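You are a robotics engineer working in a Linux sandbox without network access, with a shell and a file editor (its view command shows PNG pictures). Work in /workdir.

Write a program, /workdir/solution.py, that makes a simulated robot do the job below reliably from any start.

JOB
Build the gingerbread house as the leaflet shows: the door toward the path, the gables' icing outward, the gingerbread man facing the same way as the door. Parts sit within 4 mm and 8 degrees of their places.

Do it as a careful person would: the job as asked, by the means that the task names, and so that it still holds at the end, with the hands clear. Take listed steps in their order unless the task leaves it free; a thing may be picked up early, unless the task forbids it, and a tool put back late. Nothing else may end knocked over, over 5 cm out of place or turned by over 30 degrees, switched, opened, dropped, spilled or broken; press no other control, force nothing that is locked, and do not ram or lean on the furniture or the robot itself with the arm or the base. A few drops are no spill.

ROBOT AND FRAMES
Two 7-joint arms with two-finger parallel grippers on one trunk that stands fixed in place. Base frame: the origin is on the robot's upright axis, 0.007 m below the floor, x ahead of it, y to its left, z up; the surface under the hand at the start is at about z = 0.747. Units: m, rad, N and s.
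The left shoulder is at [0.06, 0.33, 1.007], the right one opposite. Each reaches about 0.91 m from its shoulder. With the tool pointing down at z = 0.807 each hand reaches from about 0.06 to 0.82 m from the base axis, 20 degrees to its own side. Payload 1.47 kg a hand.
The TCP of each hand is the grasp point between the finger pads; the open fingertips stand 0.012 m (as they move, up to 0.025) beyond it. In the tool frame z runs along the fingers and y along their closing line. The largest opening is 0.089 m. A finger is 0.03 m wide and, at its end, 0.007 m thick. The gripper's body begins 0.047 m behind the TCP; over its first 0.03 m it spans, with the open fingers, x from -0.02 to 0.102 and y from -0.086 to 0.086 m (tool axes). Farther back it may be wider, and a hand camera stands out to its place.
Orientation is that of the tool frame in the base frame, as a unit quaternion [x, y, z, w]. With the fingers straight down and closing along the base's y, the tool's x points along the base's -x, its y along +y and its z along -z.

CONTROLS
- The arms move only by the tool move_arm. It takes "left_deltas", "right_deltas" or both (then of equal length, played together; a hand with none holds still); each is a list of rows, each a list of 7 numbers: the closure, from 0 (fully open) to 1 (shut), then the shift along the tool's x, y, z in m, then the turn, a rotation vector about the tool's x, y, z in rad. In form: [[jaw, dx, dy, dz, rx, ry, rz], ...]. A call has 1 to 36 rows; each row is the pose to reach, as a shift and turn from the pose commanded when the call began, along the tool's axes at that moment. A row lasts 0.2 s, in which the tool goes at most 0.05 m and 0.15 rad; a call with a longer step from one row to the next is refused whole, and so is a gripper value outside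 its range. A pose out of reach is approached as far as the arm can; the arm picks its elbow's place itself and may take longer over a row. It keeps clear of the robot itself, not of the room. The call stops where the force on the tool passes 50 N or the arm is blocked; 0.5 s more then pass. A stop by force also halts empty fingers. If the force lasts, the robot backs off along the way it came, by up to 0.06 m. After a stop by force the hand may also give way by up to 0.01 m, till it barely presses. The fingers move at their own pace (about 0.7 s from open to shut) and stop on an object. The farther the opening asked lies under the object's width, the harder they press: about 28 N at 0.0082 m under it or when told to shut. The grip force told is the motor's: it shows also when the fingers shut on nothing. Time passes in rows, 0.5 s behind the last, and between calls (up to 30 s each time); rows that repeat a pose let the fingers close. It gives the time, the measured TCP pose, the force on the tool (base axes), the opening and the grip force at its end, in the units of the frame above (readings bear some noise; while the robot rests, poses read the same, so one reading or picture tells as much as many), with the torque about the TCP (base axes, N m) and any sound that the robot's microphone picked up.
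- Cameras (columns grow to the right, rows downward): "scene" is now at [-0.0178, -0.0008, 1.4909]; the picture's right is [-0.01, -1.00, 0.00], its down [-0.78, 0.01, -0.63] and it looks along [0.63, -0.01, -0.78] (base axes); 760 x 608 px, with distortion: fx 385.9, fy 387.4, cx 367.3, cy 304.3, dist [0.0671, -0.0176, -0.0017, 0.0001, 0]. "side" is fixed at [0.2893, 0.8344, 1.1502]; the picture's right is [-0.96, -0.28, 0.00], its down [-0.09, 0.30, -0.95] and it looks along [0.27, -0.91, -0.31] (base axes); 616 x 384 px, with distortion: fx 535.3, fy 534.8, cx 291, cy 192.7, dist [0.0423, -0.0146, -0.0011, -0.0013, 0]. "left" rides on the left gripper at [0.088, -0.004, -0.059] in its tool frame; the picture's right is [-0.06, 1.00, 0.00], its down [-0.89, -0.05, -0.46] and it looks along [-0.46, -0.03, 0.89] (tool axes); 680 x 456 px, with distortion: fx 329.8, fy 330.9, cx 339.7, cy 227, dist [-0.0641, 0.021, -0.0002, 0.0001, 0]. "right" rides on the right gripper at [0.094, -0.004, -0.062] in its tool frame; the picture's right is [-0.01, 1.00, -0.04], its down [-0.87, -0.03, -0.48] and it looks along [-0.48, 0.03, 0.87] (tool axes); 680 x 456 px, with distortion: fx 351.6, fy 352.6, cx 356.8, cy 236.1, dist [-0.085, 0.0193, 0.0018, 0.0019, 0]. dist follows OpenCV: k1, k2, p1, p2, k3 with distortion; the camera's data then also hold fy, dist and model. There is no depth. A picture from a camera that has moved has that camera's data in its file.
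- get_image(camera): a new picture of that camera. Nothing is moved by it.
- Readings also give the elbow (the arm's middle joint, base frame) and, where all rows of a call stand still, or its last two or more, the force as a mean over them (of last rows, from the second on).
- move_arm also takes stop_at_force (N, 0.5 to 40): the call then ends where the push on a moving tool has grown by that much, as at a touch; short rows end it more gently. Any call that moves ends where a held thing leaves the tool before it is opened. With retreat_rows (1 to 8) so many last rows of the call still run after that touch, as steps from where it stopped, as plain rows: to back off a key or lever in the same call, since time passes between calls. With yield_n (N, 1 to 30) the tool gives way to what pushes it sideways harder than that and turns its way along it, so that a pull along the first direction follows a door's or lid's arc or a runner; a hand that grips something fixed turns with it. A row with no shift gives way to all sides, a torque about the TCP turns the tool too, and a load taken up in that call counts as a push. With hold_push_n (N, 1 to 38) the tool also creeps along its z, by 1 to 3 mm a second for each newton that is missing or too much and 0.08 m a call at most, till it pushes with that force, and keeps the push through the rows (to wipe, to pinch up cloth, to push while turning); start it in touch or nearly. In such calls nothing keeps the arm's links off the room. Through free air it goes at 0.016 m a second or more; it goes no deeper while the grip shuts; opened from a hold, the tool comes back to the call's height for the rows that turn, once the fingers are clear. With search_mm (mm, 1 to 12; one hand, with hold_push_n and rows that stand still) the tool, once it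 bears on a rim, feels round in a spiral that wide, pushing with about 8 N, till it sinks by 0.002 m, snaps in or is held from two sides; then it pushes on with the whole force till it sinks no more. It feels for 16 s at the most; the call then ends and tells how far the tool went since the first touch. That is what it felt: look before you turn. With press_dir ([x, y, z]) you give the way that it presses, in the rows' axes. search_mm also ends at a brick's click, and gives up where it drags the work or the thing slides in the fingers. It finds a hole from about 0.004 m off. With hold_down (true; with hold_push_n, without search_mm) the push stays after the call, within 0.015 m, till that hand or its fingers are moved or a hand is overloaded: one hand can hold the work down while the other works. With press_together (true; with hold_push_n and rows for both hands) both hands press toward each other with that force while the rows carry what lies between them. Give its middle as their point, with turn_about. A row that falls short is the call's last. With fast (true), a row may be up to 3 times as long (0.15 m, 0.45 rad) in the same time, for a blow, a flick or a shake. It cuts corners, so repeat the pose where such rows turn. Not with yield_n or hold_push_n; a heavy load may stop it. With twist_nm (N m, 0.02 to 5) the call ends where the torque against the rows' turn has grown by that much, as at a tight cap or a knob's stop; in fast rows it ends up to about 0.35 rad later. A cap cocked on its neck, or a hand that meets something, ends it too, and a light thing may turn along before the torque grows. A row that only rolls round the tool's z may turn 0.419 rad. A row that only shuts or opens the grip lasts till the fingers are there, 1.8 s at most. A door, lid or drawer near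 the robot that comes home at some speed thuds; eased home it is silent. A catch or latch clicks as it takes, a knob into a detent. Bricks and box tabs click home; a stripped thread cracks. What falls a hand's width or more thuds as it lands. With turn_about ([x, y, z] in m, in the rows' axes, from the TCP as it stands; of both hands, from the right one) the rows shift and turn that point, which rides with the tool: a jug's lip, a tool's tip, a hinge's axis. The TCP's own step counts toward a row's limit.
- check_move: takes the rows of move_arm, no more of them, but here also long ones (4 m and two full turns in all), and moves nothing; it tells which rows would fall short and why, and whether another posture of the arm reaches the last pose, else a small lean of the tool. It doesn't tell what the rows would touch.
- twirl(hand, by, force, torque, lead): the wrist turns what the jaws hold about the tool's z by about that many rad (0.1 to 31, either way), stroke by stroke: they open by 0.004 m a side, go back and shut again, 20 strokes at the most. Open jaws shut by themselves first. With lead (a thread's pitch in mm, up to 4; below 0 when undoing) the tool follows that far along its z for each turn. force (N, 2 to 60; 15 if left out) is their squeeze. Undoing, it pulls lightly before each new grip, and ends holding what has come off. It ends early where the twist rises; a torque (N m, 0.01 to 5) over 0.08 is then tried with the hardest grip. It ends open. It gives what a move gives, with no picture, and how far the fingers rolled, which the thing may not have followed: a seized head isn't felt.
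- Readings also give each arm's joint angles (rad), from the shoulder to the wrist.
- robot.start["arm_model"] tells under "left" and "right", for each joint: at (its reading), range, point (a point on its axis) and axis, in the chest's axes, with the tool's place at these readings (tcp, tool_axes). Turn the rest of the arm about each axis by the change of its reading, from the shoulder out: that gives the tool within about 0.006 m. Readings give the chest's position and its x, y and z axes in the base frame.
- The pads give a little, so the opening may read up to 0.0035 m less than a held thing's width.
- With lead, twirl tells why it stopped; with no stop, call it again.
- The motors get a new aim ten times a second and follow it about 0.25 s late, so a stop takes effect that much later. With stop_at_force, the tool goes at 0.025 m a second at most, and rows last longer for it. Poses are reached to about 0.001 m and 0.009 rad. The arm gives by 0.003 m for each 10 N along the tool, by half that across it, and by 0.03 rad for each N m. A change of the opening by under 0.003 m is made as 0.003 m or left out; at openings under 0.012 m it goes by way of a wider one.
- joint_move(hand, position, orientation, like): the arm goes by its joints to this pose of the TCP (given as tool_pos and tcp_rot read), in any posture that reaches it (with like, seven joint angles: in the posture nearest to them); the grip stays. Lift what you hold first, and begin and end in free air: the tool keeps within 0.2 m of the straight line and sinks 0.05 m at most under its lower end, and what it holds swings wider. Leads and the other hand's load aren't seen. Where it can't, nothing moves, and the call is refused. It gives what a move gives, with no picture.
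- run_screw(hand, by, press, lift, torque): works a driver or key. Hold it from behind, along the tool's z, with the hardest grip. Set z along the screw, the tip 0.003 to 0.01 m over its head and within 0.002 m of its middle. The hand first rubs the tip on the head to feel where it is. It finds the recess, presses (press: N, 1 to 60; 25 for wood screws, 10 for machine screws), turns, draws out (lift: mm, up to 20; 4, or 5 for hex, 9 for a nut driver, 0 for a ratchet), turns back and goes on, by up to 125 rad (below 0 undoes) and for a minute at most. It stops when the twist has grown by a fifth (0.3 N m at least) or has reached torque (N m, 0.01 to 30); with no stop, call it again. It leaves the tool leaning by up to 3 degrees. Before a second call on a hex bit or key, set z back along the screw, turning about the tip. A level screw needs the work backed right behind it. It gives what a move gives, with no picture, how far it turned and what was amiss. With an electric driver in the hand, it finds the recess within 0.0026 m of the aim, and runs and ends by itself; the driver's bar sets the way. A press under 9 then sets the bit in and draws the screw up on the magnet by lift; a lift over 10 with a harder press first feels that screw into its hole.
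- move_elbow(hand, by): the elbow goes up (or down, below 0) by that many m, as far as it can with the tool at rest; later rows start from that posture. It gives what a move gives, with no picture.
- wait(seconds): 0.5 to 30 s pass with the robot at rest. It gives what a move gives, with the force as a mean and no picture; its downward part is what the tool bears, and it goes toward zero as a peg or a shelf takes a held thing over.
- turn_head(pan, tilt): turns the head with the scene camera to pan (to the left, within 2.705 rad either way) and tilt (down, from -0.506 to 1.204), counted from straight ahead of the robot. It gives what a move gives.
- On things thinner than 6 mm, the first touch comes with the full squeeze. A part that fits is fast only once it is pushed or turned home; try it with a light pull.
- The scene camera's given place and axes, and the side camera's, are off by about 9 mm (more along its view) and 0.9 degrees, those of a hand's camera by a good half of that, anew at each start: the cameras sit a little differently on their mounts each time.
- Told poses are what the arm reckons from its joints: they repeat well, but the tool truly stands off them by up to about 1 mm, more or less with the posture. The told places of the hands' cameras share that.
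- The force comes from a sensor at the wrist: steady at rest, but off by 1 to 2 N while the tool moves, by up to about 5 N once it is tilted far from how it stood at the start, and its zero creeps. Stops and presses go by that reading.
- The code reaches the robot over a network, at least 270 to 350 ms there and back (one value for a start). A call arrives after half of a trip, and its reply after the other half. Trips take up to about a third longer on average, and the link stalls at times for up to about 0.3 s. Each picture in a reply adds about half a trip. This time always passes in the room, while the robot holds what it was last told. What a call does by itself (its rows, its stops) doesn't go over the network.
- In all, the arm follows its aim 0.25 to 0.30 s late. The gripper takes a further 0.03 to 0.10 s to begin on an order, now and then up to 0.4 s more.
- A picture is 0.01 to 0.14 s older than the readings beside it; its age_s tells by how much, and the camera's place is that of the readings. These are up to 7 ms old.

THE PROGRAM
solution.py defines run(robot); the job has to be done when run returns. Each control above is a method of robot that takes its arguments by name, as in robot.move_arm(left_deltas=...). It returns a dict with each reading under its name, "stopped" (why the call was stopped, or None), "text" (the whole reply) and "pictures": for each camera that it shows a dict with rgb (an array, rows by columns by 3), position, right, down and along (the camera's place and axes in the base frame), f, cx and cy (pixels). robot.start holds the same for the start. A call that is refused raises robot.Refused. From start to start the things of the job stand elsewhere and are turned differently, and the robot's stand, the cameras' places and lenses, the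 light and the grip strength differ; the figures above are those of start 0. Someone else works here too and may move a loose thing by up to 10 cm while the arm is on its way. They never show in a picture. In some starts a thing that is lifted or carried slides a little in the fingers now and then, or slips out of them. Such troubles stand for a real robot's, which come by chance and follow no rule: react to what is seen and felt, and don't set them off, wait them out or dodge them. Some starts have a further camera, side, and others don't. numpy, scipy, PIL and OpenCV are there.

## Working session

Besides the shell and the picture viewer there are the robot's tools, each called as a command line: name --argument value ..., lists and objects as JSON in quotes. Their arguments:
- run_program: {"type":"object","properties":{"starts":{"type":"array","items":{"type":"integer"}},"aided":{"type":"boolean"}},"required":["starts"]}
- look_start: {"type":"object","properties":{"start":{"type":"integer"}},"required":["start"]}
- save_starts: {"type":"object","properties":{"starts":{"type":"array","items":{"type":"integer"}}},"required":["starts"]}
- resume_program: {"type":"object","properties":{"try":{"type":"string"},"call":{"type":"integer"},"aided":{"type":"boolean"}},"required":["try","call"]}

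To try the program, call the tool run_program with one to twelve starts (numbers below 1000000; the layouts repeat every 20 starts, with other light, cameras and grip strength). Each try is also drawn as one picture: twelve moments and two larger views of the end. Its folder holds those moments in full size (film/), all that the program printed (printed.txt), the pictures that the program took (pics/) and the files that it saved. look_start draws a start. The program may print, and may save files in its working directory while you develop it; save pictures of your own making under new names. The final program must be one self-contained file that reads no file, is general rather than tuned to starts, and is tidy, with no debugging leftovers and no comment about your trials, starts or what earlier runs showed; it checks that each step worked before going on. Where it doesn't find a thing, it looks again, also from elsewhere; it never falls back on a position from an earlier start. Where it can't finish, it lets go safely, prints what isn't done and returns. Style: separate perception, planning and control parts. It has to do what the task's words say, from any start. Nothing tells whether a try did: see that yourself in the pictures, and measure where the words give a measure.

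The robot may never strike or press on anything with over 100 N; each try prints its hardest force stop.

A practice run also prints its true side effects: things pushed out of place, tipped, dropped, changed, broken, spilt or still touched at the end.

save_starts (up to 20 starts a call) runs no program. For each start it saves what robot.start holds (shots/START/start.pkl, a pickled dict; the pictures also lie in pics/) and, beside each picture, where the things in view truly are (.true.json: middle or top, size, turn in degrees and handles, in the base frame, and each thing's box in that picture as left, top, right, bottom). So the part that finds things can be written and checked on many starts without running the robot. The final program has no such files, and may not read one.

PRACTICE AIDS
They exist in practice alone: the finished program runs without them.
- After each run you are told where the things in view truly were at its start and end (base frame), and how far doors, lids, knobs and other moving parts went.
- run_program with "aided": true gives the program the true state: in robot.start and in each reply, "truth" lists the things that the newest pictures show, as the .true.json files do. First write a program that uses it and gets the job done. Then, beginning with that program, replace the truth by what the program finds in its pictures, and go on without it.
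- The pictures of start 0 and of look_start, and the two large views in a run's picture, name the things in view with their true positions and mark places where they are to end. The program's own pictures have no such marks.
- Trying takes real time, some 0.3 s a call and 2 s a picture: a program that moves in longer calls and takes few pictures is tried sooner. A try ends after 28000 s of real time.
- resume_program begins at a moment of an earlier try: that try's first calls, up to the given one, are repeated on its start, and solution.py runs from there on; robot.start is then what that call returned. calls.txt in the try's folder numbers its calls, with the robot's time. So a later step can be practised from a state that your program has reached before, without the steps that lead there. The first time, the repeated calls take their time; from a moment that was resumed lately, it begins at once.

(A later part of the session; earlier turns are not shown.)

```bash
cd /workdir && cat src/15_scene.py src/20_perception.py
```

```text
@dataclass(eq=False)
class Thing:
    shape: Shape
    pose: np.ndarray
    score: float = 0.0
    false_alarms: int = 0  # how often a single close view failed to show it where it proved to be

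    @property
    def middle(self):
        return carried(self.pose, self.shape.middle)

    @property
    def points(self):
        return carried(self.pose, self.shape.skin)

    def fills(self, shape, place):
        """Whether it is such a part and sits in that place, with a margin to the job's 4 mm and 8 degrees."""
        if self.shape is not shape or length(self.middle - carried(place, shape.middle)) > 0.0033:
            return False
        if shape is STICK:
            return abs(dot(self.pose[:3, 2], place[:3, 2])) > np.cos(np.radians(6.5))
        return min(angle_between(self.pose, place @ same) for same in shape.same) < 6.5

    def holds(self, points, depth=0.0):
        """Which of the points lie inside it, at least so deep."""
        local = carried(inverse(self.pose), points)
        near = length(local - self.shape.middle) < self.shape.radius - min(depth, 0)
        heights = local[near] @ self.shape.solids[..., :3].transpose(1, 2, 0) - self.shape.solids[..., 3].T[:, None]
        near[near] = (heights < -depth).all(0).any(1)
        return near


@dataclass
class Scene:
    """What is known of the table."""
    table: float
    fixtures: list = field(default_factory=list)
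    parts: list = field(default_factory=list)
    visitors: list = field(default_factory=list)  # a hand that waits over the table, and what it holds
    lost: list = field(default_factory=list)  # missing parts, as they were last seen
    unseen: float = 0.12  # how high things may stand that have not been found

    def fixture(self, shape):
        return next((thing for thing in self.fixtures if thing.shape is shape), None)

    def house(self):
        """For each of the leaflet's steps, the part that is in its place, or None."""
        base = self.fixture(BASE)
        return [next((part for part in self.parts if base and part.fills(shape, base.pose @ place)), None)
                for shape, place in STEPS]

    def enclosed(self):
        """The gables and walls while the whole roof is on them, which hides them and keeps them in."""
        house = self.house()
        return house[:4] if all(house[:6]) else []

    def move(self, fixture, new_pose):
        """Notes where a fixture is now; the house goes with its base."""
        motion = new_pose @ inverse(fixture.pose)
        for thing in [fixture, *filter(None, self.house() if fixture.shape is BASE else ())]:
            thing.pose = motion @ thing.pose

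    def missing(self):
        shapes = [shape for shape, _ in STEPS]
        for part in self.parts:
            shapes.remove(part.shape)
        return shapes

    def things(self, without=()):
        return [thing for thing in self.fixtures + self.parts + self.visitors if thing not in without]

    def points(self, without=()):
        return np.concatenate([np.zeros((0, 3))] + [thing.points for thing in self.things(without)])

    def inset(self, points):
        """How far the points lie within the spread of the fixtures, where there is sure to be table."""
        corners = np.concatenate([carried(thing.pose, thing.shape.corners) for thing in self.fixtures])
        hull = cv2.convexHull(corners[:, :2].astype(np.float32))
        return np.array([cv2.pointPolygonTest(hull, (x, y), True) for x, y, _ in points])

    def ground(self, points):
        """The height of the table, board or base slab under the points."""
        height = np.full(np.shape(points)[:-1], self.table)
        for thing in self.fixtures:
            if thing.shape is not LEAFLET:
                local = carried(inverse(thing.pose), points)
                inside = (np.abs(local[..., :2]) < thing.shape.skin[:, :2].max(0)).all(-1)
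                height = np.where(inside, np.maximum(height, thing.pose[2, 3]), height)
        return height



# ======================================================================================
# Perception
# ======================================================================================

FAINT = 0.035  # the relative change of brightness per pixel that counts as half an edge
DOUBTFUL, LIKELY, CLEAR, PLAIN = 0.52, 0.62, 0.78, 0.92  # scores of a fit
HIDDEN, GLIMPSED = 0.22, 0.42  # visible shares of a thing


@dataclass
class Camera:
    """A camera stands at its told place times the correction; white is how it shows white things."""
    correction: np.ndarray = field(default_factory=IDENTITY.copy)
    white: np.ndarray = None


def camera_pose(picture):
    axes = np.array([picture["right"], picture["down"], picture["along"]]).T
    return pose(Rotation.from_matrix(axes).as_matrix(), picture["position"])


class View:
    """A picture without distortion, with its edges; its own hand, and a visitor, may show in it."""

    def __init__(self, picture, camera, hand=None):
        self.told, self.camera, self.hand, self.visitor = camera_pose(picture), camera, hand, None
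        self.lens = np.array([[picture["f"], 0, picture["cx"]],
                              [0, picture.get("fy", picture["f"]), picture["cy"]], [0, 0, 1]])
        self.size = picture["rgb"].shape[1::-1]
        distortion = np.array(picture.get("dist", np.zeros(5)), float)
        maps = cv2.initUndistortRectifyMap(self.lens, distortion, None, self.lens, self.size, cv2.CV_32FC1)
        self.rgb = cv2.remap(picture["rgb"], *maps, cv2.INTER_CUBIC, borderMode=cv2.BORDER_REPLICATE)
        smooth = cv2.GaussianBlur(self.rgb.astype(np.float32), (0, 0), 0.8)
        x, y = cv2.Scharr(smooth, -1, 1, 0, scale=1 / 32), cv2.Scharr(smooth, -1, 0, 1, scale=1 / 32)
        self.slopes = np.dstack([(x * x).mean(2), (x * y).mean(2), (y * y).mean(2), smooth.mean(2) + 20])
        if camera.white is None:
            dimmest = smooth.min(2) * (smooth.max(2) < 250)
            camera.white = np.median(smooth[dimmest >= np.percentile(dimmest, 98)], axis=0)

    @property
    def pose(self):
        return self.told @ self.camera.correction

    def project(self, points):
        local = carried(inverse(self.pose), points) @ self.lens.T
        return local[..., :2] / np.maximum(local[..., 2:], 1e-3)

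    def frames(self, points, border=4):
        pixels = self.project(points)
        return ((pixels > border) & (pixels < np.array(self.size) - 1 - border)).all(-1)

    def sees(self, points, things):
        seen = self.frames(points)
        for thing in filter(None, [*things, self.hand, self.visitor]):
            seen[seen] = ~hides(thing, points[seen], self.pose[:3, 3])
        return seen

    def across(self, points, directions, steps):
        """Pixels at the steps across lines through the points, and the lines' normals in the picture."""
        pixels = self.project(points)
        normals = unit(self.project(points + 1e-4 * directions) - pixels)[:, ::-1] * (-1, 1)
        return pixels[:, None] + np.asarray(steps)[..., None] * normals[:, None], normals


def sample(image, pixels):
    if not pixels.size:
        return np.zeros(pixels.shape[:-1] + image.shape[2:])
    values = cv2.remap(image, pixels.reshape(len(pixels), -1, 2).astype(np.float32), None, cv2.INTER_LINEAR,
                       borderMode=cv2.BORDER_REPLICATE)
    return values.reshape(pixels.shape[:-1] + image.shape[2:])


def hides(thing, points, eye):
    """Which of the points the thing hides from the eye."""
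    back = inverse(thing.pose)
    starts = carried(back, points)
    ways = unit(carried(back, eye) - starts)
    offsets = thing.shape.middle - starts
    near = length(offsets - ways * np.maximum(dot(offsets, ways), 0)[:, None]) < thing.shape.radius
    if near.any():
        normals = thing.shape.solids[..., :3].transpose(1, 2, 0)
        rates = ways[near] @ normals + 1e-9
        crossings = (thing.shape.solids[..., 3].T[:, None] - 1e-4 - starts[near] @ normals) / rates
        enters = np.where(rates < 0, crossings, 0.002).max(0)
        near[near] = (np.maximum(enters, 0.002) < np.where(rates > 0, crossings, 9).min(0)).any(1)
    return near


def edge_weights(shape, rays):
    """How plainly each edge shows along the rays: outlines most, creases and prints less."""
    _, directions, first, second = shape.edges.transpose(1, 0, 2)
    a, b, bend = dot(rays, first) > 0, dot(rays, second) > 0, dot(first, second)
    inner = 0.6 * (bend < 0.5) + 0.8 * (bend > 0.9999) * ramp(dot(rays, first), 0.1, 0.4)
    return ((a ^ b) + (a & b) * inner) * (1 - dot(rays, directions) ** 2)


def shown_edges(thing, view, others):
    """The thing's edge points that the view should show, and how much each counts."""
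    points = thing.shape.edges[:, 0]
    weights = edge_weights(thing.shape, unit(carried(inverse(thing.pose), view.pose[:3, 3]) - points))
    index = np.flatnonzero(weights > 0.1)
    index = index[view.sees(carried(thing.pose, points[index]), [thing, *others])]
    return index, weights[index]


def nearest_edges(view, points, directions, piped, reach):
    """For lines through the points: the way to the best edge or white line within reach (pixels), and its quality."""
    steps = np.arange(-np.ceil(reach) - 4, np.ceil(reach) + 4.1)
    pixels, normals = view.across(points, directions, steps)
    profile = sample(view.slopes, pixels).transpose(2, 0, 1)
    xx, xy, yy, brightness = profile[..., 3:-3]
    a, b = normals[:, :1], normals[:, 1:]
    energy = np.maximum(a * a * xx + 2 * a * b * xy + b * b * yy, 1e-6)
    strength, quality = np.sqrt(energy), energy / (energy + (FAINT * brightness) ** 2) * (energy / (xx + yy + 1e-6)) ** 4
    sides = np.stack([profile[3, piped, :-6], profile[3, piped, 6:]])
    strength[piped], quality[piped] = brightness[piped] - sides.mean(0), ramp(brightness[piped] / sides.max(0), 1, 1.25)
    before, here, after = strength[:, :-2], strength[:, 1:-1], strength[:, 2:]
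    quality = quality[:, 1:-1] * (here > before) * (here >= after)
    offsets = steps[4:-4] + 0.5 * (after - before) / np.maximum(2 * here - before - after, 1e-6)
    best = np.arange(len(points)), (quality / (1 + (offsets / (0.6 * reach)) ** 2)).argmax(1)
    return np.clip(offsets[best], -9 * reach, 9 * reach), quality[best], normals


def edge_terms(thing, view, index, weights, reach):
    """One view's misfits (pixels) and weights, the edge points, and how a shift of each changes its misfit."""
    edges, piped = thing.shape.edges[index], index >= len(thing.shape.form.edges)
    points = carried(thing.pose, edges[:, 0])
    misfits, quality, normals = nearest_edges(view, points, edges[:, 1] @ thing.pose[:3, :3].T, piped, reach)
    local = carried(inverse(view.pose), points)
    pulls = normals * view.lens.diagonal()[:2]
    pulls = np.c_[pulls, -dot(pulls, local[:, :2]) / local[:, 2]] / local[:, 2:]
    trust = weights * quality / (1 + (misfits / (0.35 * reach)) ** 2) ** 2
    return misfits, trust, points, pulls @ view.pose[:3, :3].T


def difference(a, b, centre):
    """The shift of the centre and the rotation vector that take pose b to pose a."""
    motion = a @ inverse(b)
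    return np.r_[carried(motion, centre) - centre, Rotation.from_matrix(motion[:3, :3]).as_rotvec()]


def freedom(shifts, turns, axes=np.eye(3)):
    """The stiffness of a belief in a pose, from its spreads (m, degrees) along the axes."""
    frame = np.kron(np.eye(2), axes)
    return frame @ np.diag(np.r_[np.broadcast_to(shifts, 3), np.radians(np.broadcast_to(turns, 3))] ** -2) @ frame.T


LOOSE = freedom(0.01, 10)
STANDING = freedom((0.002, 0.002, 0.0002), (0.02, 0.02, 1))
LEVEL = freedom((0.02, 0.02, 0.0005), (0.02, 0.02, 10))


def fitted(thing, views, others=(), belief=LOOSE, reaches=(5, 3, 2)):
    """The thing moved onto the edges in the views."""
    new, centre = Thing(thing.shape, thing.pose), thing.middle
    for reach in reaches:
        shown = [(view, *shown_edges(new, view, others)) for view in views]
        for _ in range(3):
            stiffness, pull = belief.copy(), belief @ difference(thing.pose, new.pose, centre)
            for view, index, weights in shown:
                misfits, trust, points, pulls = edge_terms(new, view, index, weights, reach)
                rows = np.c_[pulls, np.cross(points - centre, pulls)]
                stiffness += (rows.T * trust) @ rows / reach
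                pull += (rows.T * trust) @ misfits / reach
            new.pose = about(centre, screw(np.linalg.solve(stiffness, pull))) @ new.pose
    new.score = support(new, views, others)
    return new


def polished(thing, views, others):
    """The best fit near a fitted thing, which may have settled on the wrong one of two neighbouring edges."""
    nudges = [pose(position=0.006 * axis) for axis in np.r_[np.eye(3), -np.eye(3)]]
    nudges += [about(end, turn(axis, angle)) for end, axes in (((0, 0, 0), "xyz"), (2 * thing.shape.middle, "xy"))
               for axis in axes for angle in (-7, 7)]
    while thing.score < PLAIN:
        best = max((fitted(Thing(thing.shape, thing.pose @ nudge), views, others, freedom(0.004, 5), (8, 5, 2))
                    for nudge in [IDENTITY, *nudges]), key=score_of)
        if best.score < thing.score + 0.1:
            break
        thing = best
    return thing


def unmasked(thing, views, others):
    """The thing, or a turn of it with much the same outline, whichever explains more of the views."""
    def evidence(way):
        shown = sum(shown_edges(way, view, others)[1].sum() for view in views)
        return (way.score - 0.4) * shown * paint_support(way, views, others)

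    for _ in range(2):
        ways = [fitted(Thing(thing.shape, thing.pose @ mimic), views, others, freedom(0.004, 4), (8, 5, 2))
                for mimic in thing.shape.mimics]
        best = max((way for way in ways if way.score > LIKELY), key=evidence, default=None)
        if best is None or evidence(best) < 1.15 * evidence(thing):
            break
        thing = best
    return thing


def score_of(thing):
    return thing.score


def edge_support(thing, views, others=()):
    """The share of the thing's edges that the views bear out; low, too, if they show little of it."""
    found, expected = 0.0, 3.0
    for view in views:
        index, weights = shown_edges(thing, view, others)
        found += edge_terms(thing, view, index, weights, 4.0)[1].sum()
        expected += weights.sum()
    return found / expected


def calibrate(base, views):
    """Moves the base and corrects the cameras until all views agree on its edges and on the open fingers."""
    cameras = list({id(view.camera): view.camera for view in views}.values())
    slots = {id(camera): slice(6 + 6 * k, 12 + 6 * k) for k, camera in enumerate(cameras)}
    mounting = freedom(0.003, 0.3)
    for reach in (40, 30, 22, 16, 11, 7, 5, 3, 2):
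        shown = [(base, view, *shown_edges(base, view, ())) for view in views]
        shown += [(Thing(FINGERS, view.hand.pose), view, np.arange(len(FINGERS.edges)), 10.0)
< truncated lines 315-466 >
...(16, 1), 0.25 / 16 / len(shape.paint))))
        for points, layers, factors in groups:
            for cell, factor in zip((carried(attitude, points) / self.cell).tolist(), factors.astype(np.float32)):
                yield cell, layers, factor

    def scores(self, terms, level):
        """How well the terms are borne out at each place on the level."""
        count, (_, columns, storeys) = len(self.places), self.size.tolist()
        total, lift = np.zeros(count, np.float32), float(level - self.low[2]) / self.cell
        for (x, y, z), layers, factor in terms:
            offset, k = round(x) * columns + round(y), round(z + lift)
            first, last = max(0, -offset), min(count, count - offset)
            if 0 <= k < storeys and first < last:
                total[first:last] += factor.dot(self.values[k, layers, first + offset:last + offset])
        return total / self.ONE

    def candidates(self, shape, attitudes, levels, count):
        """The best distinct poses of the shape among the attitudes on the levels."""
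        peaks = []
        for attitude in attitudes:
            terms = list(self.terms(shape, attitude))
            for level in levels:
                scores = self.scores(terms, level)
                grid = scores.reshape(self.size[:2])
                index = np.flatnonzero(grid == cv2.dilate(grid, np.ones((5, 5), np.uint8)))
                peaks += [Thing(shape, shift(*self.places[k], level) @ attitude, scores[k])
                          for k in index[np.argsort(-scores[index])[:6]]]
        kept = []
        for peak in heapq.nlargest(40 * count, peaks, key=score_of):
            if len(kept) < count and all(apart(peak, other) > 2.8 * self.cell for other in kept):
                kept.append(peak)
        return kept


def drawn(weights, count):
    """Indices spread evenly over the weights."""
    return np.searchsorted(np.cumsum(weights), (np.arange(count) + 0.5) / count * weights.sum())


def apart(a, b):
    """About how far two placings of a shape are apart, not counting turns that keep its form."""
    changes = inverse(a.pose) @ b.pose @ np.array(a.shape.twins) - IDENTITY
    return length(a.shape.corners @ changes[:, :3, :3].transpose(0, 2, 1) + changes[:, None, :3, 3]).max(1).min()


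def resting(shape, down):
    """The shape's pose when it rests with that side down and its middle over the origin."""
    tipped = pose(Rotation.align_vectors([-UP], [down])[0].as_matrix())
    middle = carried(tipped, shape.middle)
    return shift(-middle[0], -middle[1], -carried(tipped, shape.skin)[:, 2].min()) @ tipped


def attitudes(shape, downs, cell):
    """The shape with those sides down, at all headings that look different."""
    for down in downs:
        rest = resting(shape, down)
        step = np.degrees(1.8 * cell / length(carried(rest, shape.skin)[:, :2]).max())
        span = 360 / sum(length(change[:3, :3] @ down - down) < 1e-3 for change in shape.twins)
        for yaw in np.linspace(0, span, int(span / step) + 2)[:-1]:
            yield turn("z", yaw) @ rest


def undersides(shape, least, most, spacing):
    """Sides that may point down: those it rests on, or those tipped by least to most degrees from these."""
    rests = unit(np.array(shape.stands + shape.lies, float))
    count = int(4 * np.pi / np.radians(spacing) ** 2)
    heights, angles = 1 - (2 * np.arange(count) + 1) / count, np.arange(count) * np.pi * (3 - np.sqrt(5))
    sphere = np.c_[np.sqrt(1 - heights ** 2)[:, None] * np.c_[np.cos(angles), np.sin(angles)], heights]
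    changes = np.array(shape.twins)[:, :3, :3]
    kept = []
    for down in np.concatenate([rests, sphere]):
        twins = changes @ down
        tipped = np.degrees(np.arccos(np.clip((twins @ rests.T).max(), -1, 1)))
        if least <= tipped <= most and all((twins @ other).max() < np.cos(np.radians(0.7 * spacing)) for other in kept):
            kept.append(down)
    return kept


def clash(a, b):
    """Whether two things would have to share their room."""
    return max(a.holds(b.points, -0.001).mean(), b.holds(a.points, -0.001).mean()) > 0.12


def possible(thing, scene):
    """Whether the thing could rest so: on something, not in it, and not a mere picture on the leaflet."""
    points, leaflet = thing.points, scene.fixture(LEAFLET)
    height = (points[:, 2] - scene.ground(points)).min()
    borne = height < 0.004 or any(other.holds(points, -0.004).any() for other in scene.things())
    printed = leaflet is not None and leaflet.holds(points, -0.03).mean() > 0.6
    return height > -0.005 and borne and not printed and not any(clash(thing, other) for other in scene.parts)


# The stages of a search: the cell's size, how far a part is tipped from a side it rests on (None: upright),
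# and how high over the table it may lie.
LOW, ALOFT = (0, BOARD, 0.02), tuple(np.arange(0.05, 0.125, 0.007))
STAGES = ((0.0025, None, LOW[:2]), (0.0025, (0, 1), LOW), (0.0035, (5, 22), LOW), (0.004, (22, 90), LOW),
          (0.005, (0, 90), ALOFT))


def sifted(guesses, scene, views):
    """The guesses that are still in question once they are fitted."""
    guesses = [fitted(guess, views, scene.things(), reaches=(8, 5, 3)) for guess in guesses]
    guesses = sorted((guess for guess in guesses if guess.score > 0.5 * LIKELY and possible(guess, scene)),
                     key=score_of, reverse=True)
    return guesses + [polished(guess, views, scene.things()) for guess in guesses[:3]]


def expected_parts(scene, views):
    """Guesses that missing parts are where they were last seen, or in their places."""
    places = [Thing(shape, scene.fixture(BASE).pose @ place) for shape, place in STEPS]
    return sifted([Thing(part.shape.form, part.pose) for part in scene.lost + places if part.shape in scene.missing()],
                  scene, views)


def guessed_parts(scene, views, corners, cell, tipped, levels):
    """Where the views suggest missing parts between the corners (x, y). Aloft, on the house, only its top is sought."""
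    shapes, low, high = dict.fromkeys(shape.form for shape in scene.missing()), corners.min(0), corners.max(0)
    if levels is ALOFT:
        middle = carried(scene.fixture(BASE).pose, (0, RIDGE_Y, 0))[:2]
        shown = any(scene.house()) and (low < middle).all() and (middle < high).all()
        shapes = [shape for shape in shapes if shown and shape in (ROOF_PANEL, CHIMNEY)]
        low, high = middle - 0.13, middle + 0.13
    levels = scene.table + np.array(levels)
    volume = Volume(views, np.r_[low, scene.table], np.r_[high, levels[-1] + 0.115], cell, scene.things())
    guesses = []
    for shape in shapes:
        downs = undersides(shape, *tipped, np.clip(np.degrees(2.5 * cell / shape.radius), 8, 14)) if tipped else [-UP]
        guesses += volume.candidates(shape, attitudes(shape, downs, cell), levels, 16)
    return sifted(guesses, scene, views)


def credibility(thing, views, others):
    """The support for a thing, marked down if few of the views could have told against it."""
    witnesses = sum(view.sees(thing.points[::12], others).mean() for view in views)
    return support(thing, views, others) * ramp(witnesses, -4, 4.5)


def adopt(scene, guesses, views, least):
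    """Adds the most credible guesses to the scene, as far as such parts are missing."""
    missing, found = scene.missing(), []
    wanted = [shape.form for shape in missing]
    while True:
        fuller = replace(scene, parts=scene.parts + found)
        guesses = [Thing(guess.shape, guess.pose, credibility(guess, views, fuller.things())) for guess in guesses
                   if guess.shape in wanted and guess.score > 0.5 * LIKELY and possible(guess, fuller)]
        best = max(guesses, key=score_of, default=None)
        if best is None or best.score < least:
            break
        found.append(unmasked(best, views, fuller.things()))
        wanted.remove(best.shape)
    found = [fitted(thing, views, fuller.things(without=[thing]), reaches=(3, 2)) for thing in found]
    scene.parts += decorated(found, missing, views, scene.things())


def find_parts(scene, scans):
    """Adds the missing parts that the scans show to the scene. Weak guesses wait until no better ones can come."""
    pools = [expected_parts(scene, views) for views, _ in scans]
    for stage, (pool, (views, corners)) in itertools.product(STAGES, zip(pools, scans)):
        if scene.missing() and len(views) > 1:
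            pool += guessed_parts(scene, views, corners, *stage)
            adopt(scene, pool, views, CLEAR)
    for pool, (views, _) in zip(pools, scans):
        adopt(scene, pool, views, LIKELY)


def find_fixture(shape, views, corners, table, known):
    """The base, a board or the leaflet, if the views show it between the corners (x, y)."""
    cell = 0.008 if shape is LEAFLET else 0.005
    top = table + shape.skin[:, 2].max() + 0.015
    volume = Volume(views, np.r_[corners.min(0), table - 0.005], np.r_[corners.max(0), top], cell, known)
    guesses = volume.candidates(shape, attitudes(shape, [-UP], cell), [table], 16)
    guesses += [Thing(shape, guess.pose @ turn("z", 180)) for guess in guesses]
    if shape is LEAFLET:  # it faces the robot, and its print has frames that look like its edges
        guesses = [Thing(shape, guess.pose @ shift(y=y)) for guess in guesses for y in (0, -0.025)
                   if dot(guess.pose[:3, 1], guess.middle) > 0]
    belief = freedom((0.02, 0.02, 0.003), (0.1, 0.1, 10))
    best = max((fitted(guess, views, known, belief) for guess in guesses), key=score_of)
    return best if best.score > 0.7 * LIKELY else None


def decorations(thing, shape, views, others):
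    """The ways in which a thing may be that shape, the likeliest first, with the evidence as their scores."""
    ways = [Thing(shape, thing.pose @ change) for change in shape.alike]
    for way in ways:
        way.score = icing_evidence(way, views, others)
    return sorted(ways, key=lambda way: -way.score)


def decorated(things, wanted, views, known):
    """The things as the wanted parts that their icing shows them to be."""
    def likeliest(thing, shape):
        return decorations(thing, shape, views, [other for other in known + things if other is not thing])[0]

    parts = []
    for form in dict.fromkeys(thing.shape for thing in things):
        alike = [thing for thing in things if thing.shape is form]
        namings = set(itertools.permutations([shape for shape in wanted if shape.form is form], len(alike)))
        parts += max((list(map(likeliest, alike, names)) for names in namings),
                     key=lambda named: sum(map(score_of, named)))
    return parts


def mistaken(thing, views, others):
    """Whether the icing in the views speaks plainly for another gable, or for the part being the other way round."""
    shapes = {shape for shape, _ in STEPS if shape.form is thing.shape.form}
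    best = max(decorations(thing, shape, views, others)[0].score for shape in shapes)
    return best > icing_evidence(thing, views, others) + 0.1 * len(thing.shape.icing)


def calibrated(rough, views):
    """The base, found from a rough pose while the cameras are corrected, or None."""
    for yaw, x, y in [(0, 0, 0), (180, 0, 0), *((0, *0.02 * heading(side)[:2]) for side in range(0, 360, 60))]:
        for view in views:
            view.camera.correction = IDENTITY
        base = Thing(BASE, shift(x, y) @ rough.pose @ turn("z", yaw))
        calibrate(base, views)
        if edge_support(base, views) > 0.45:
            return base
    return None


def refitted_fixture(fixture, views, others, table):
    """The base or a board, which should be within 2 cm of where it was, but may have been moved by 10 cm."""
    def levelled(rough):
        start = shift(z=table - rough.points[:, 2].min()) @ rough.pose
        guesses = [Thing(rough.shape, start @ turn("z", yaw) @ shift(y=y)) for yaw in (0, 180) for y in (0, -0.02, 0.02)]
        return max((fitted(guess, views, others, LEVEL, (24, 16, 10, 6, 3)) for guess in guesses), key=score_of)

    found = [fitted(fixture, views, others, STANDING, (8, 5, 3, 2))]
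    if found[-1].score < PLAIN:
        found.append(levelled(fixture))
    if found[-1].score < 1.2 * LIKELY:
        moved = find_fixture(fixture.shape, views, rectangle(0.3, 0.3, *fixture.middle[:2]), table, ())
        found += [levelled(moved)] if moved else []
    best = max(found, key=score_of)
    return best if best.score > found[0].score + 0.03 else found[0]


def visible_share(thing, views, others):
    """The share of the thing's edges that is free to be seen, in the best of the views."""
    def share(view):
        rays = unit(carried(inverse(thing.pose), view.pose[:3, 3]) - thing.shape.edges[:, 0])
        return shown_edges(thing, view, others)[1].sum() / edge_weights(thing.shape, rays).sum()

    return max(map(share, views), default=0.0)


def refitted(thing, views, others):
    """A part that should be about where it was. One view, or a glimpse, tells too little to look farther off."""
    if len(views) == 1:
        return fitted(thing, views, others, freedom((0.001, 0.001, 0.0002), (0.7, 0.7, 1.5)), (7, 4, 2))
    found = fitted(thing, views, others, freedom(0.001, (0.7, 0.7, 1.5)), (4, 3, 2))
    if visible_share(thing, views, others) < GLIMPSED:
        return found
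    return unmasked(polished(found, views, others), views, others)


def anchor(view, base, others):
    """Shifts a view's camera so that it agrees on the base."""
    found = fitted(base, [view], others, freedom(0.001, (0.02, 0.02, 0.3)), (4, 3, 2))
    view.told = base.pose @ inverse(found.pose) @ view.told


def fitted_in_hand(thing, tool, views, others):
    """The held part, which may have slid or turned between the pads."""
    def merit(other):
        """A farther slide has to fit all the better."""
        return other.score / (1.04 + min(0.33, 70 * apart(other, best)))

    def slid(drops, asides, angles, reaches):
        down = -tool[2, :3] * (1, 0, 1)
        slides = (pose(position=drop * down + aside * np.cross(down, (0, 1, 0))) @ turn("y", angle)
                  for drop, aside, angle in itertools.product(drops, asides, angles))
        belief = freedom((0.003, 0.0005, 0.003), (0.5, 4, 2), tool[:3, :3])
        return max((fitted(Thing(best.shape, tool @ slide @ inverse(tool) @ best.pose), views, others, belief, reaches)
                    for slide in slides), key=merit)

    best = fitted(thing, views, others, freedom(0.0005, (0.5, 0.5, 1), tool[:3, :3]), (4, 3, 2))
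    while len(views) > 1:  # the hand that holds a part cannot tell how far it has slid
        other = slid(np.arange(-1, 5) * 0.004, (-0.004, 0, 0.004), (-5, 0, 5), (7, 4, 2))
        if other.score < LIKELY:
            farther = slid(np.arange(4) * 0.008, (-0.008, 0, 0.008), range(-48, 49, 8), (12, 7, 4, 2))
            other = farther if farther.score > other.score + 0.2 else other
        if merit(other) <= best.score:
            break
        best = other
    return best
```

```bash
cd /workdir && sed -n 215,380p src/20_perception.py
```

```text
def calibrate(base, views):
    """Moves the base and corrects the cameras until all views agree on its edges and on the open fingers."""
    cameras = list({id(view.camera): view.camera for view in views}.values())
    slots = {id(camera): slice(6 + 6 * k, 12 + 6 * k) for k, camera in enumerate(cameras)}
    mounting = freedom(0.003, 0.3)
    for reach in (40, 30, 22, 16, 11, 7, 5, 3, 2):
        shown = [(base, view, *shown_edges(base, view, ())) for view in views]
        shown += [(Thing(FINGERS, view.hand.pose), view, np.arange(len(FINGERS.edges)), 10.0)
                  for view in views if reach < 20]
        for _ in range(3):
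            stiffness, pull = np.zeros((6 + 6 * len(cameras),) * 2), np.zeros(6 + 6 * len(cameras))
            stiffness[:6, :6] = freedom(0.05, (0.001, 0.001, 20))
            for camera in cameras:
                slot = slots[id(camera)]
                stiffness[slot, slot] = mounting
                pull[slot] = mounting @ difference(IDENTITY, camera.correction, camera.correction[:3, 3])
            for thing, view, index, weights in shown:
                misfits, trust, points, pulls = edge_terms(thing, view, index, weights, reach)
                rows = np.zeros((len(points), len(pull)))
                rows[:, :6] = (thing is base) * np.c_[pulls, np.cross(points - base.middle, pulls)]
                local = pulls @ view.pose[:3, :3]
                rows[:, slots[id(view.camera)]] = -np.c_[local, np.cross(carried(inverse(view.pose), points), local)]
                stiffness += (rows.T * trust) @ rows / reach
                pull += (rows.T * trust) @ misfits / reach
            step = np.linalg.solve(stiffness, pull)
            base.pose = about(base.middle, screw(step[:6])) @ base.pose
            for camera in cameras:
                camera.correction = camera.correction @ screw(step[slots[id(camera)]])
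    base.score = support(base, views)


COLOURS = ("baked", "white", "grey", "red", "green", "pale")  # pale is white in any light or shade


def ramp(values, low, high):
    return np.clip((values - low) / (high - low), 0, 1)


def colour_shares(rgb, white):
    """How well colours match each of COLOURS, from 0 to 1."""
    red, green, blue = np.moveaxis(np.log(rgb / white + 0.03), -1, 0)
    warmth, yellowness = red - green, green - blue
    neutral = ramp(np.hypot(warmth + 0.01, 0.7 * yellowness), 0.2, 0.08)
    return np.stack([ramp(warmth, 0.15, 0.32) * ramp(warmth, 1.0, 0.75), neutral * ramp(green, -1.0, -0.6),
                     neutral * ramp(green, -0.35, -0.6) * ramp(green, -2.2, -1.7), ramp(warmth, 0.45, 0.75),
                     ramp(warmth, -0.06, -0.2), ramp(warmth, -0.2, -0.06) * ramp(warmth, 0.34, 0.17)], -1)


def facing_points(thing, view, others, points, normals, least):
    """Which points of the thing's faces the view shows at least so squarely."""
    points = carried(thing.pose, points)
    shown = dot(normals @ thing.pose[:3, :3].T, unit(view.pose[:3, 3] - points)) > least
    shown[shown] = view.sees(points[shown], [thing, *others])
    return shown


def paint_support(thing, views, others=()):
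    """How well the thing's colours are borne out, from 0 to 1."""
    shares = []
    for colour, patch in thing.shape.paint.items():
        patch = patch[::1 + len(patch) // 150]
        found = [[0.55] * 4]
        for view in views:
            points = carried(thing.pose, patch[facing_points(thing, view, others, patch[:, 0], patch[:, 1], 0.25), 0])
            rgb = sample(view.rgb, view.project(points))
            found.append(colour_shares(rgb, view.camera.white)[:, COLOURS.index(colour)])
        shares.append(np.concatenate(found).mean())
    return np.prod(shares) ** (1 / len(shares))


def support(thing, views, others=()):
    """About 1 where the views show the thing just so, and under LIKELY where they do not."""
    painted = ramp(paint_support(thing, views, others), 0.1, 0.6)
    return edge_support(thing, views, others) / thing.shape.clarity * (0.4 + 0.6 * painted)


def icing_evidence(thing, views, others=()):
    """Above 0 for each bit of the thing's icing that shows as a pale line, below 0 where none shows."""
    evidence = 0.0
    for view in views:
        icing = thing.shape.icing
        icing = icing[facing_points(thing, view, others, icing[:, 0], icing[:, 2], 0.22)]
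        points = carried(thing.pose, icing[:, 0])
        steps = np.arange(-5, 6) * 0.0007 * view.lens[0, 0] / length(points - view.pose[:3, 3])[:, None]
        pixels, _ = view.across(points, icing[:, 1] @ thing.pose[:3, :3].T, steps)
        pale = np.log(sample(view.rgb, pixels)[..., 1:].mean(-1) + 8)
        ridge = (pale[:, 3:-3] - np.maximum(pale[:, :-6], pale[:, 6:])).max(1)
        squareness = dot(icing[:, 2] @ thing.pose[:3, :3].T, unit(view.pose[:3, 3] - points))
        evidence += ((2 * ramp(ridge, 0.05, 0.25) - 0.8) * squareness).sum()
    return evidence


class Volume:
    """What the views say of each cell in a box: edges, by their direction, and colours."""
    PAIRS = np.triu_indices(3)
    ONE = 1000  # values are kept as small whole numbers, in this unit

    def __init__(self, views, low, high, cell, known=()):
        self.views, self.low, self.cell = views, np.asarray(low), cell
        self.size = np.ceil((high - self.low) / cell).astype(int) + 1
        x, y = np.indices(self.size[:2]) * cell + self.low[:2, None, None]
        self.places = np.c_[x.ravel(), y.ravel()]
        totals = np.zeros((self.size[2], *self.size[:2], 7 + len(COLOURS)), np.int16)
        for view in views:
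            spread = cell * view.lens[0, 0] / length(view.pose[:3, 3] - (high + self.low) / 2)
            layers = self.layers(view, spread, known)
            for k, total in enumerate(totals):
                plane = np.array([[0, cell, low[0]], [cell, 0, low[1]], [0, 0, low[2] + k * cell], [0, 0, 1]])
                mapping = view.lens @ inverse(view.pose)[:3] @ plane
                ahead = mapping[2, 0] * np.arange(self.size[1]) + mapping[2, 1] * np.arange(self.size[0])[:, None]
                warped = cv2.warpPerspective(layers, mapping, total.shape[1::-1], flags=cv2.WARP_INVERSE_MAP)
                total += warped * (ahead + mapping[2, 2] > 0.03)[..., None]
        self.values = totals.reshape(len(totals), -1, len(self.places))  # the means take the totals' memory
        for means, total in zip(self.values, totals.reshape(len(totals), len(self.places), -1)):
            means[:] = (self.ONE * (total / (total[:, -1:] + 0.5 * self.ONE))).T

    def layers(self, view, spread, known):
        """For each pixel: a quadratic form that is large for directions along its edge, the colours, and 1."""
        xx, xy, yy, brightness = np.moveaxis(view.slopes, -1, 0)
        energy = np.hypot(xx - yy, 2 * xy) + 1e-6
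        cosine, sine = (yy - xx) / energy, -2 * xy / energy
        rows, columns = np.indices(energy.shape, np.float32)
        angle = np.arctan2(-sine, -cosine) / 2
        crest = np.all([energy >= cv2.remap(energy, columns + s * np.cos(angle), rows + s * np.sin(angle),
                                            cv2.INTER_LINEAR) for s in (-1, 1)], 0)
        explained = np.zeros(energy.shape, np.uint8)
        for thing in known:
            edges = thing.shape.edges[shown_edges(thing, view, [other for other in known if other is not thing])[0]]
            ends = carried(thing.pose, edges[:, :1] + edges[:, 1:2] * np.array([[-0.5], [0.5]]) * SPACING)
            cv2.polylines(explained, np.rint(view.project(ends)).astype(np.int32), False, 1, 2)
        strength = crest * np.float32((1, 0.2))[explained] * energy / (energy + (1.5 * FAINT * brightness) ** 2)
        spread = max(0.75 * spread, 1.2)
        cosine, sine = (cv2.GaussianBlur(strength * part, (0, 0), spread) * 2.5 * spread for part in (cosine, sine))
        excess = np.maximum(np.hypot(cosine, sine), 1)
        right, down, along = view.pose[:3, :3].T.astype(np.float32)
        u = right - along * ((columns - view.lens[0, 2]) / view.lens[0, 0]).astype(np.float32)[..., None]
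        v = down - along * ((rows - view.lens[1, 2]) / view.lens[1, 1]).astype(np.float32)[..., None]
        form = [(cosine * (u[..., i] * u[..., j] - v[..., i] * v[..., j])
                 + sine * (u[..., i] * v[..., j] + v[..., i] * u[..., j])) * (1 + (i != j)) / excess
                / (dot(u, u) + dot(v, v)) * 2 for i, j in zip(*self.PAIRS)]
        shares = colour_shares(cv2.blur(view.rgb, (3, 3)).astype(np.float32), view.camera.white)
        layers = np.dstack([(self.ONE * layer).astype(np.int16) for layer in (*form, shares, np.ones_like(energy))])
        if view.hand:
            for side in (-1, 1):
                finger = view.hand.points[side * view.hand.shape.skin[:, 1] > 0]
                outline = cv2.convexHull(np.clip(view.project(finger), -5000, 5000).astype(np.int32))
                layers[cv2.fillConvexPoly(np.zeros(energy.shape, np.uint8), outline, 1) > 0] = 0
        return layers

    def terms(self, shape, attitude):
        """The cells that the shape would mark in the attitude, each with the layers that tell and their factors."""
        centre = self.low + self.cell * self.size * (0.5, 0.5, 0)
        rays = unit(np.array([view.pose[:3, 3] for view in self.views]) - centre) @ attitude[:3, :3]
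        edges = shape.edges[drawn(edge_weights(shape, rays[:, None]).sum(0), 90)]
        directions = edges[:, 1] @ attitude[:3, :3].T
        groups = [(edges[:, 0], slice(0, 6), directions[:, self.PAIRS[0]] * directions[:, self.PAIRS[1]] / len(edges))]
        for colour, patch in shape.paint.items():
            points = patch[drawn(np.maximum(patch[:, 1] @ rays.T, 0).sum(1) + 1e-6, 16), 0]
            layer = 6 + COLOURS.index(colour)
            groups.append((points, slice(layer, layer + 1), np.full((16, 1), 0.25 / 16 / len(shape.paint))))
        for points, layers, factors in groups:
            for cell, factor in zip((carried(attitude, points) / self.cell).tolist(), factors.astype(np.float32)):
                yield cell, layers, factor

    def scores(self, terms, level):
```

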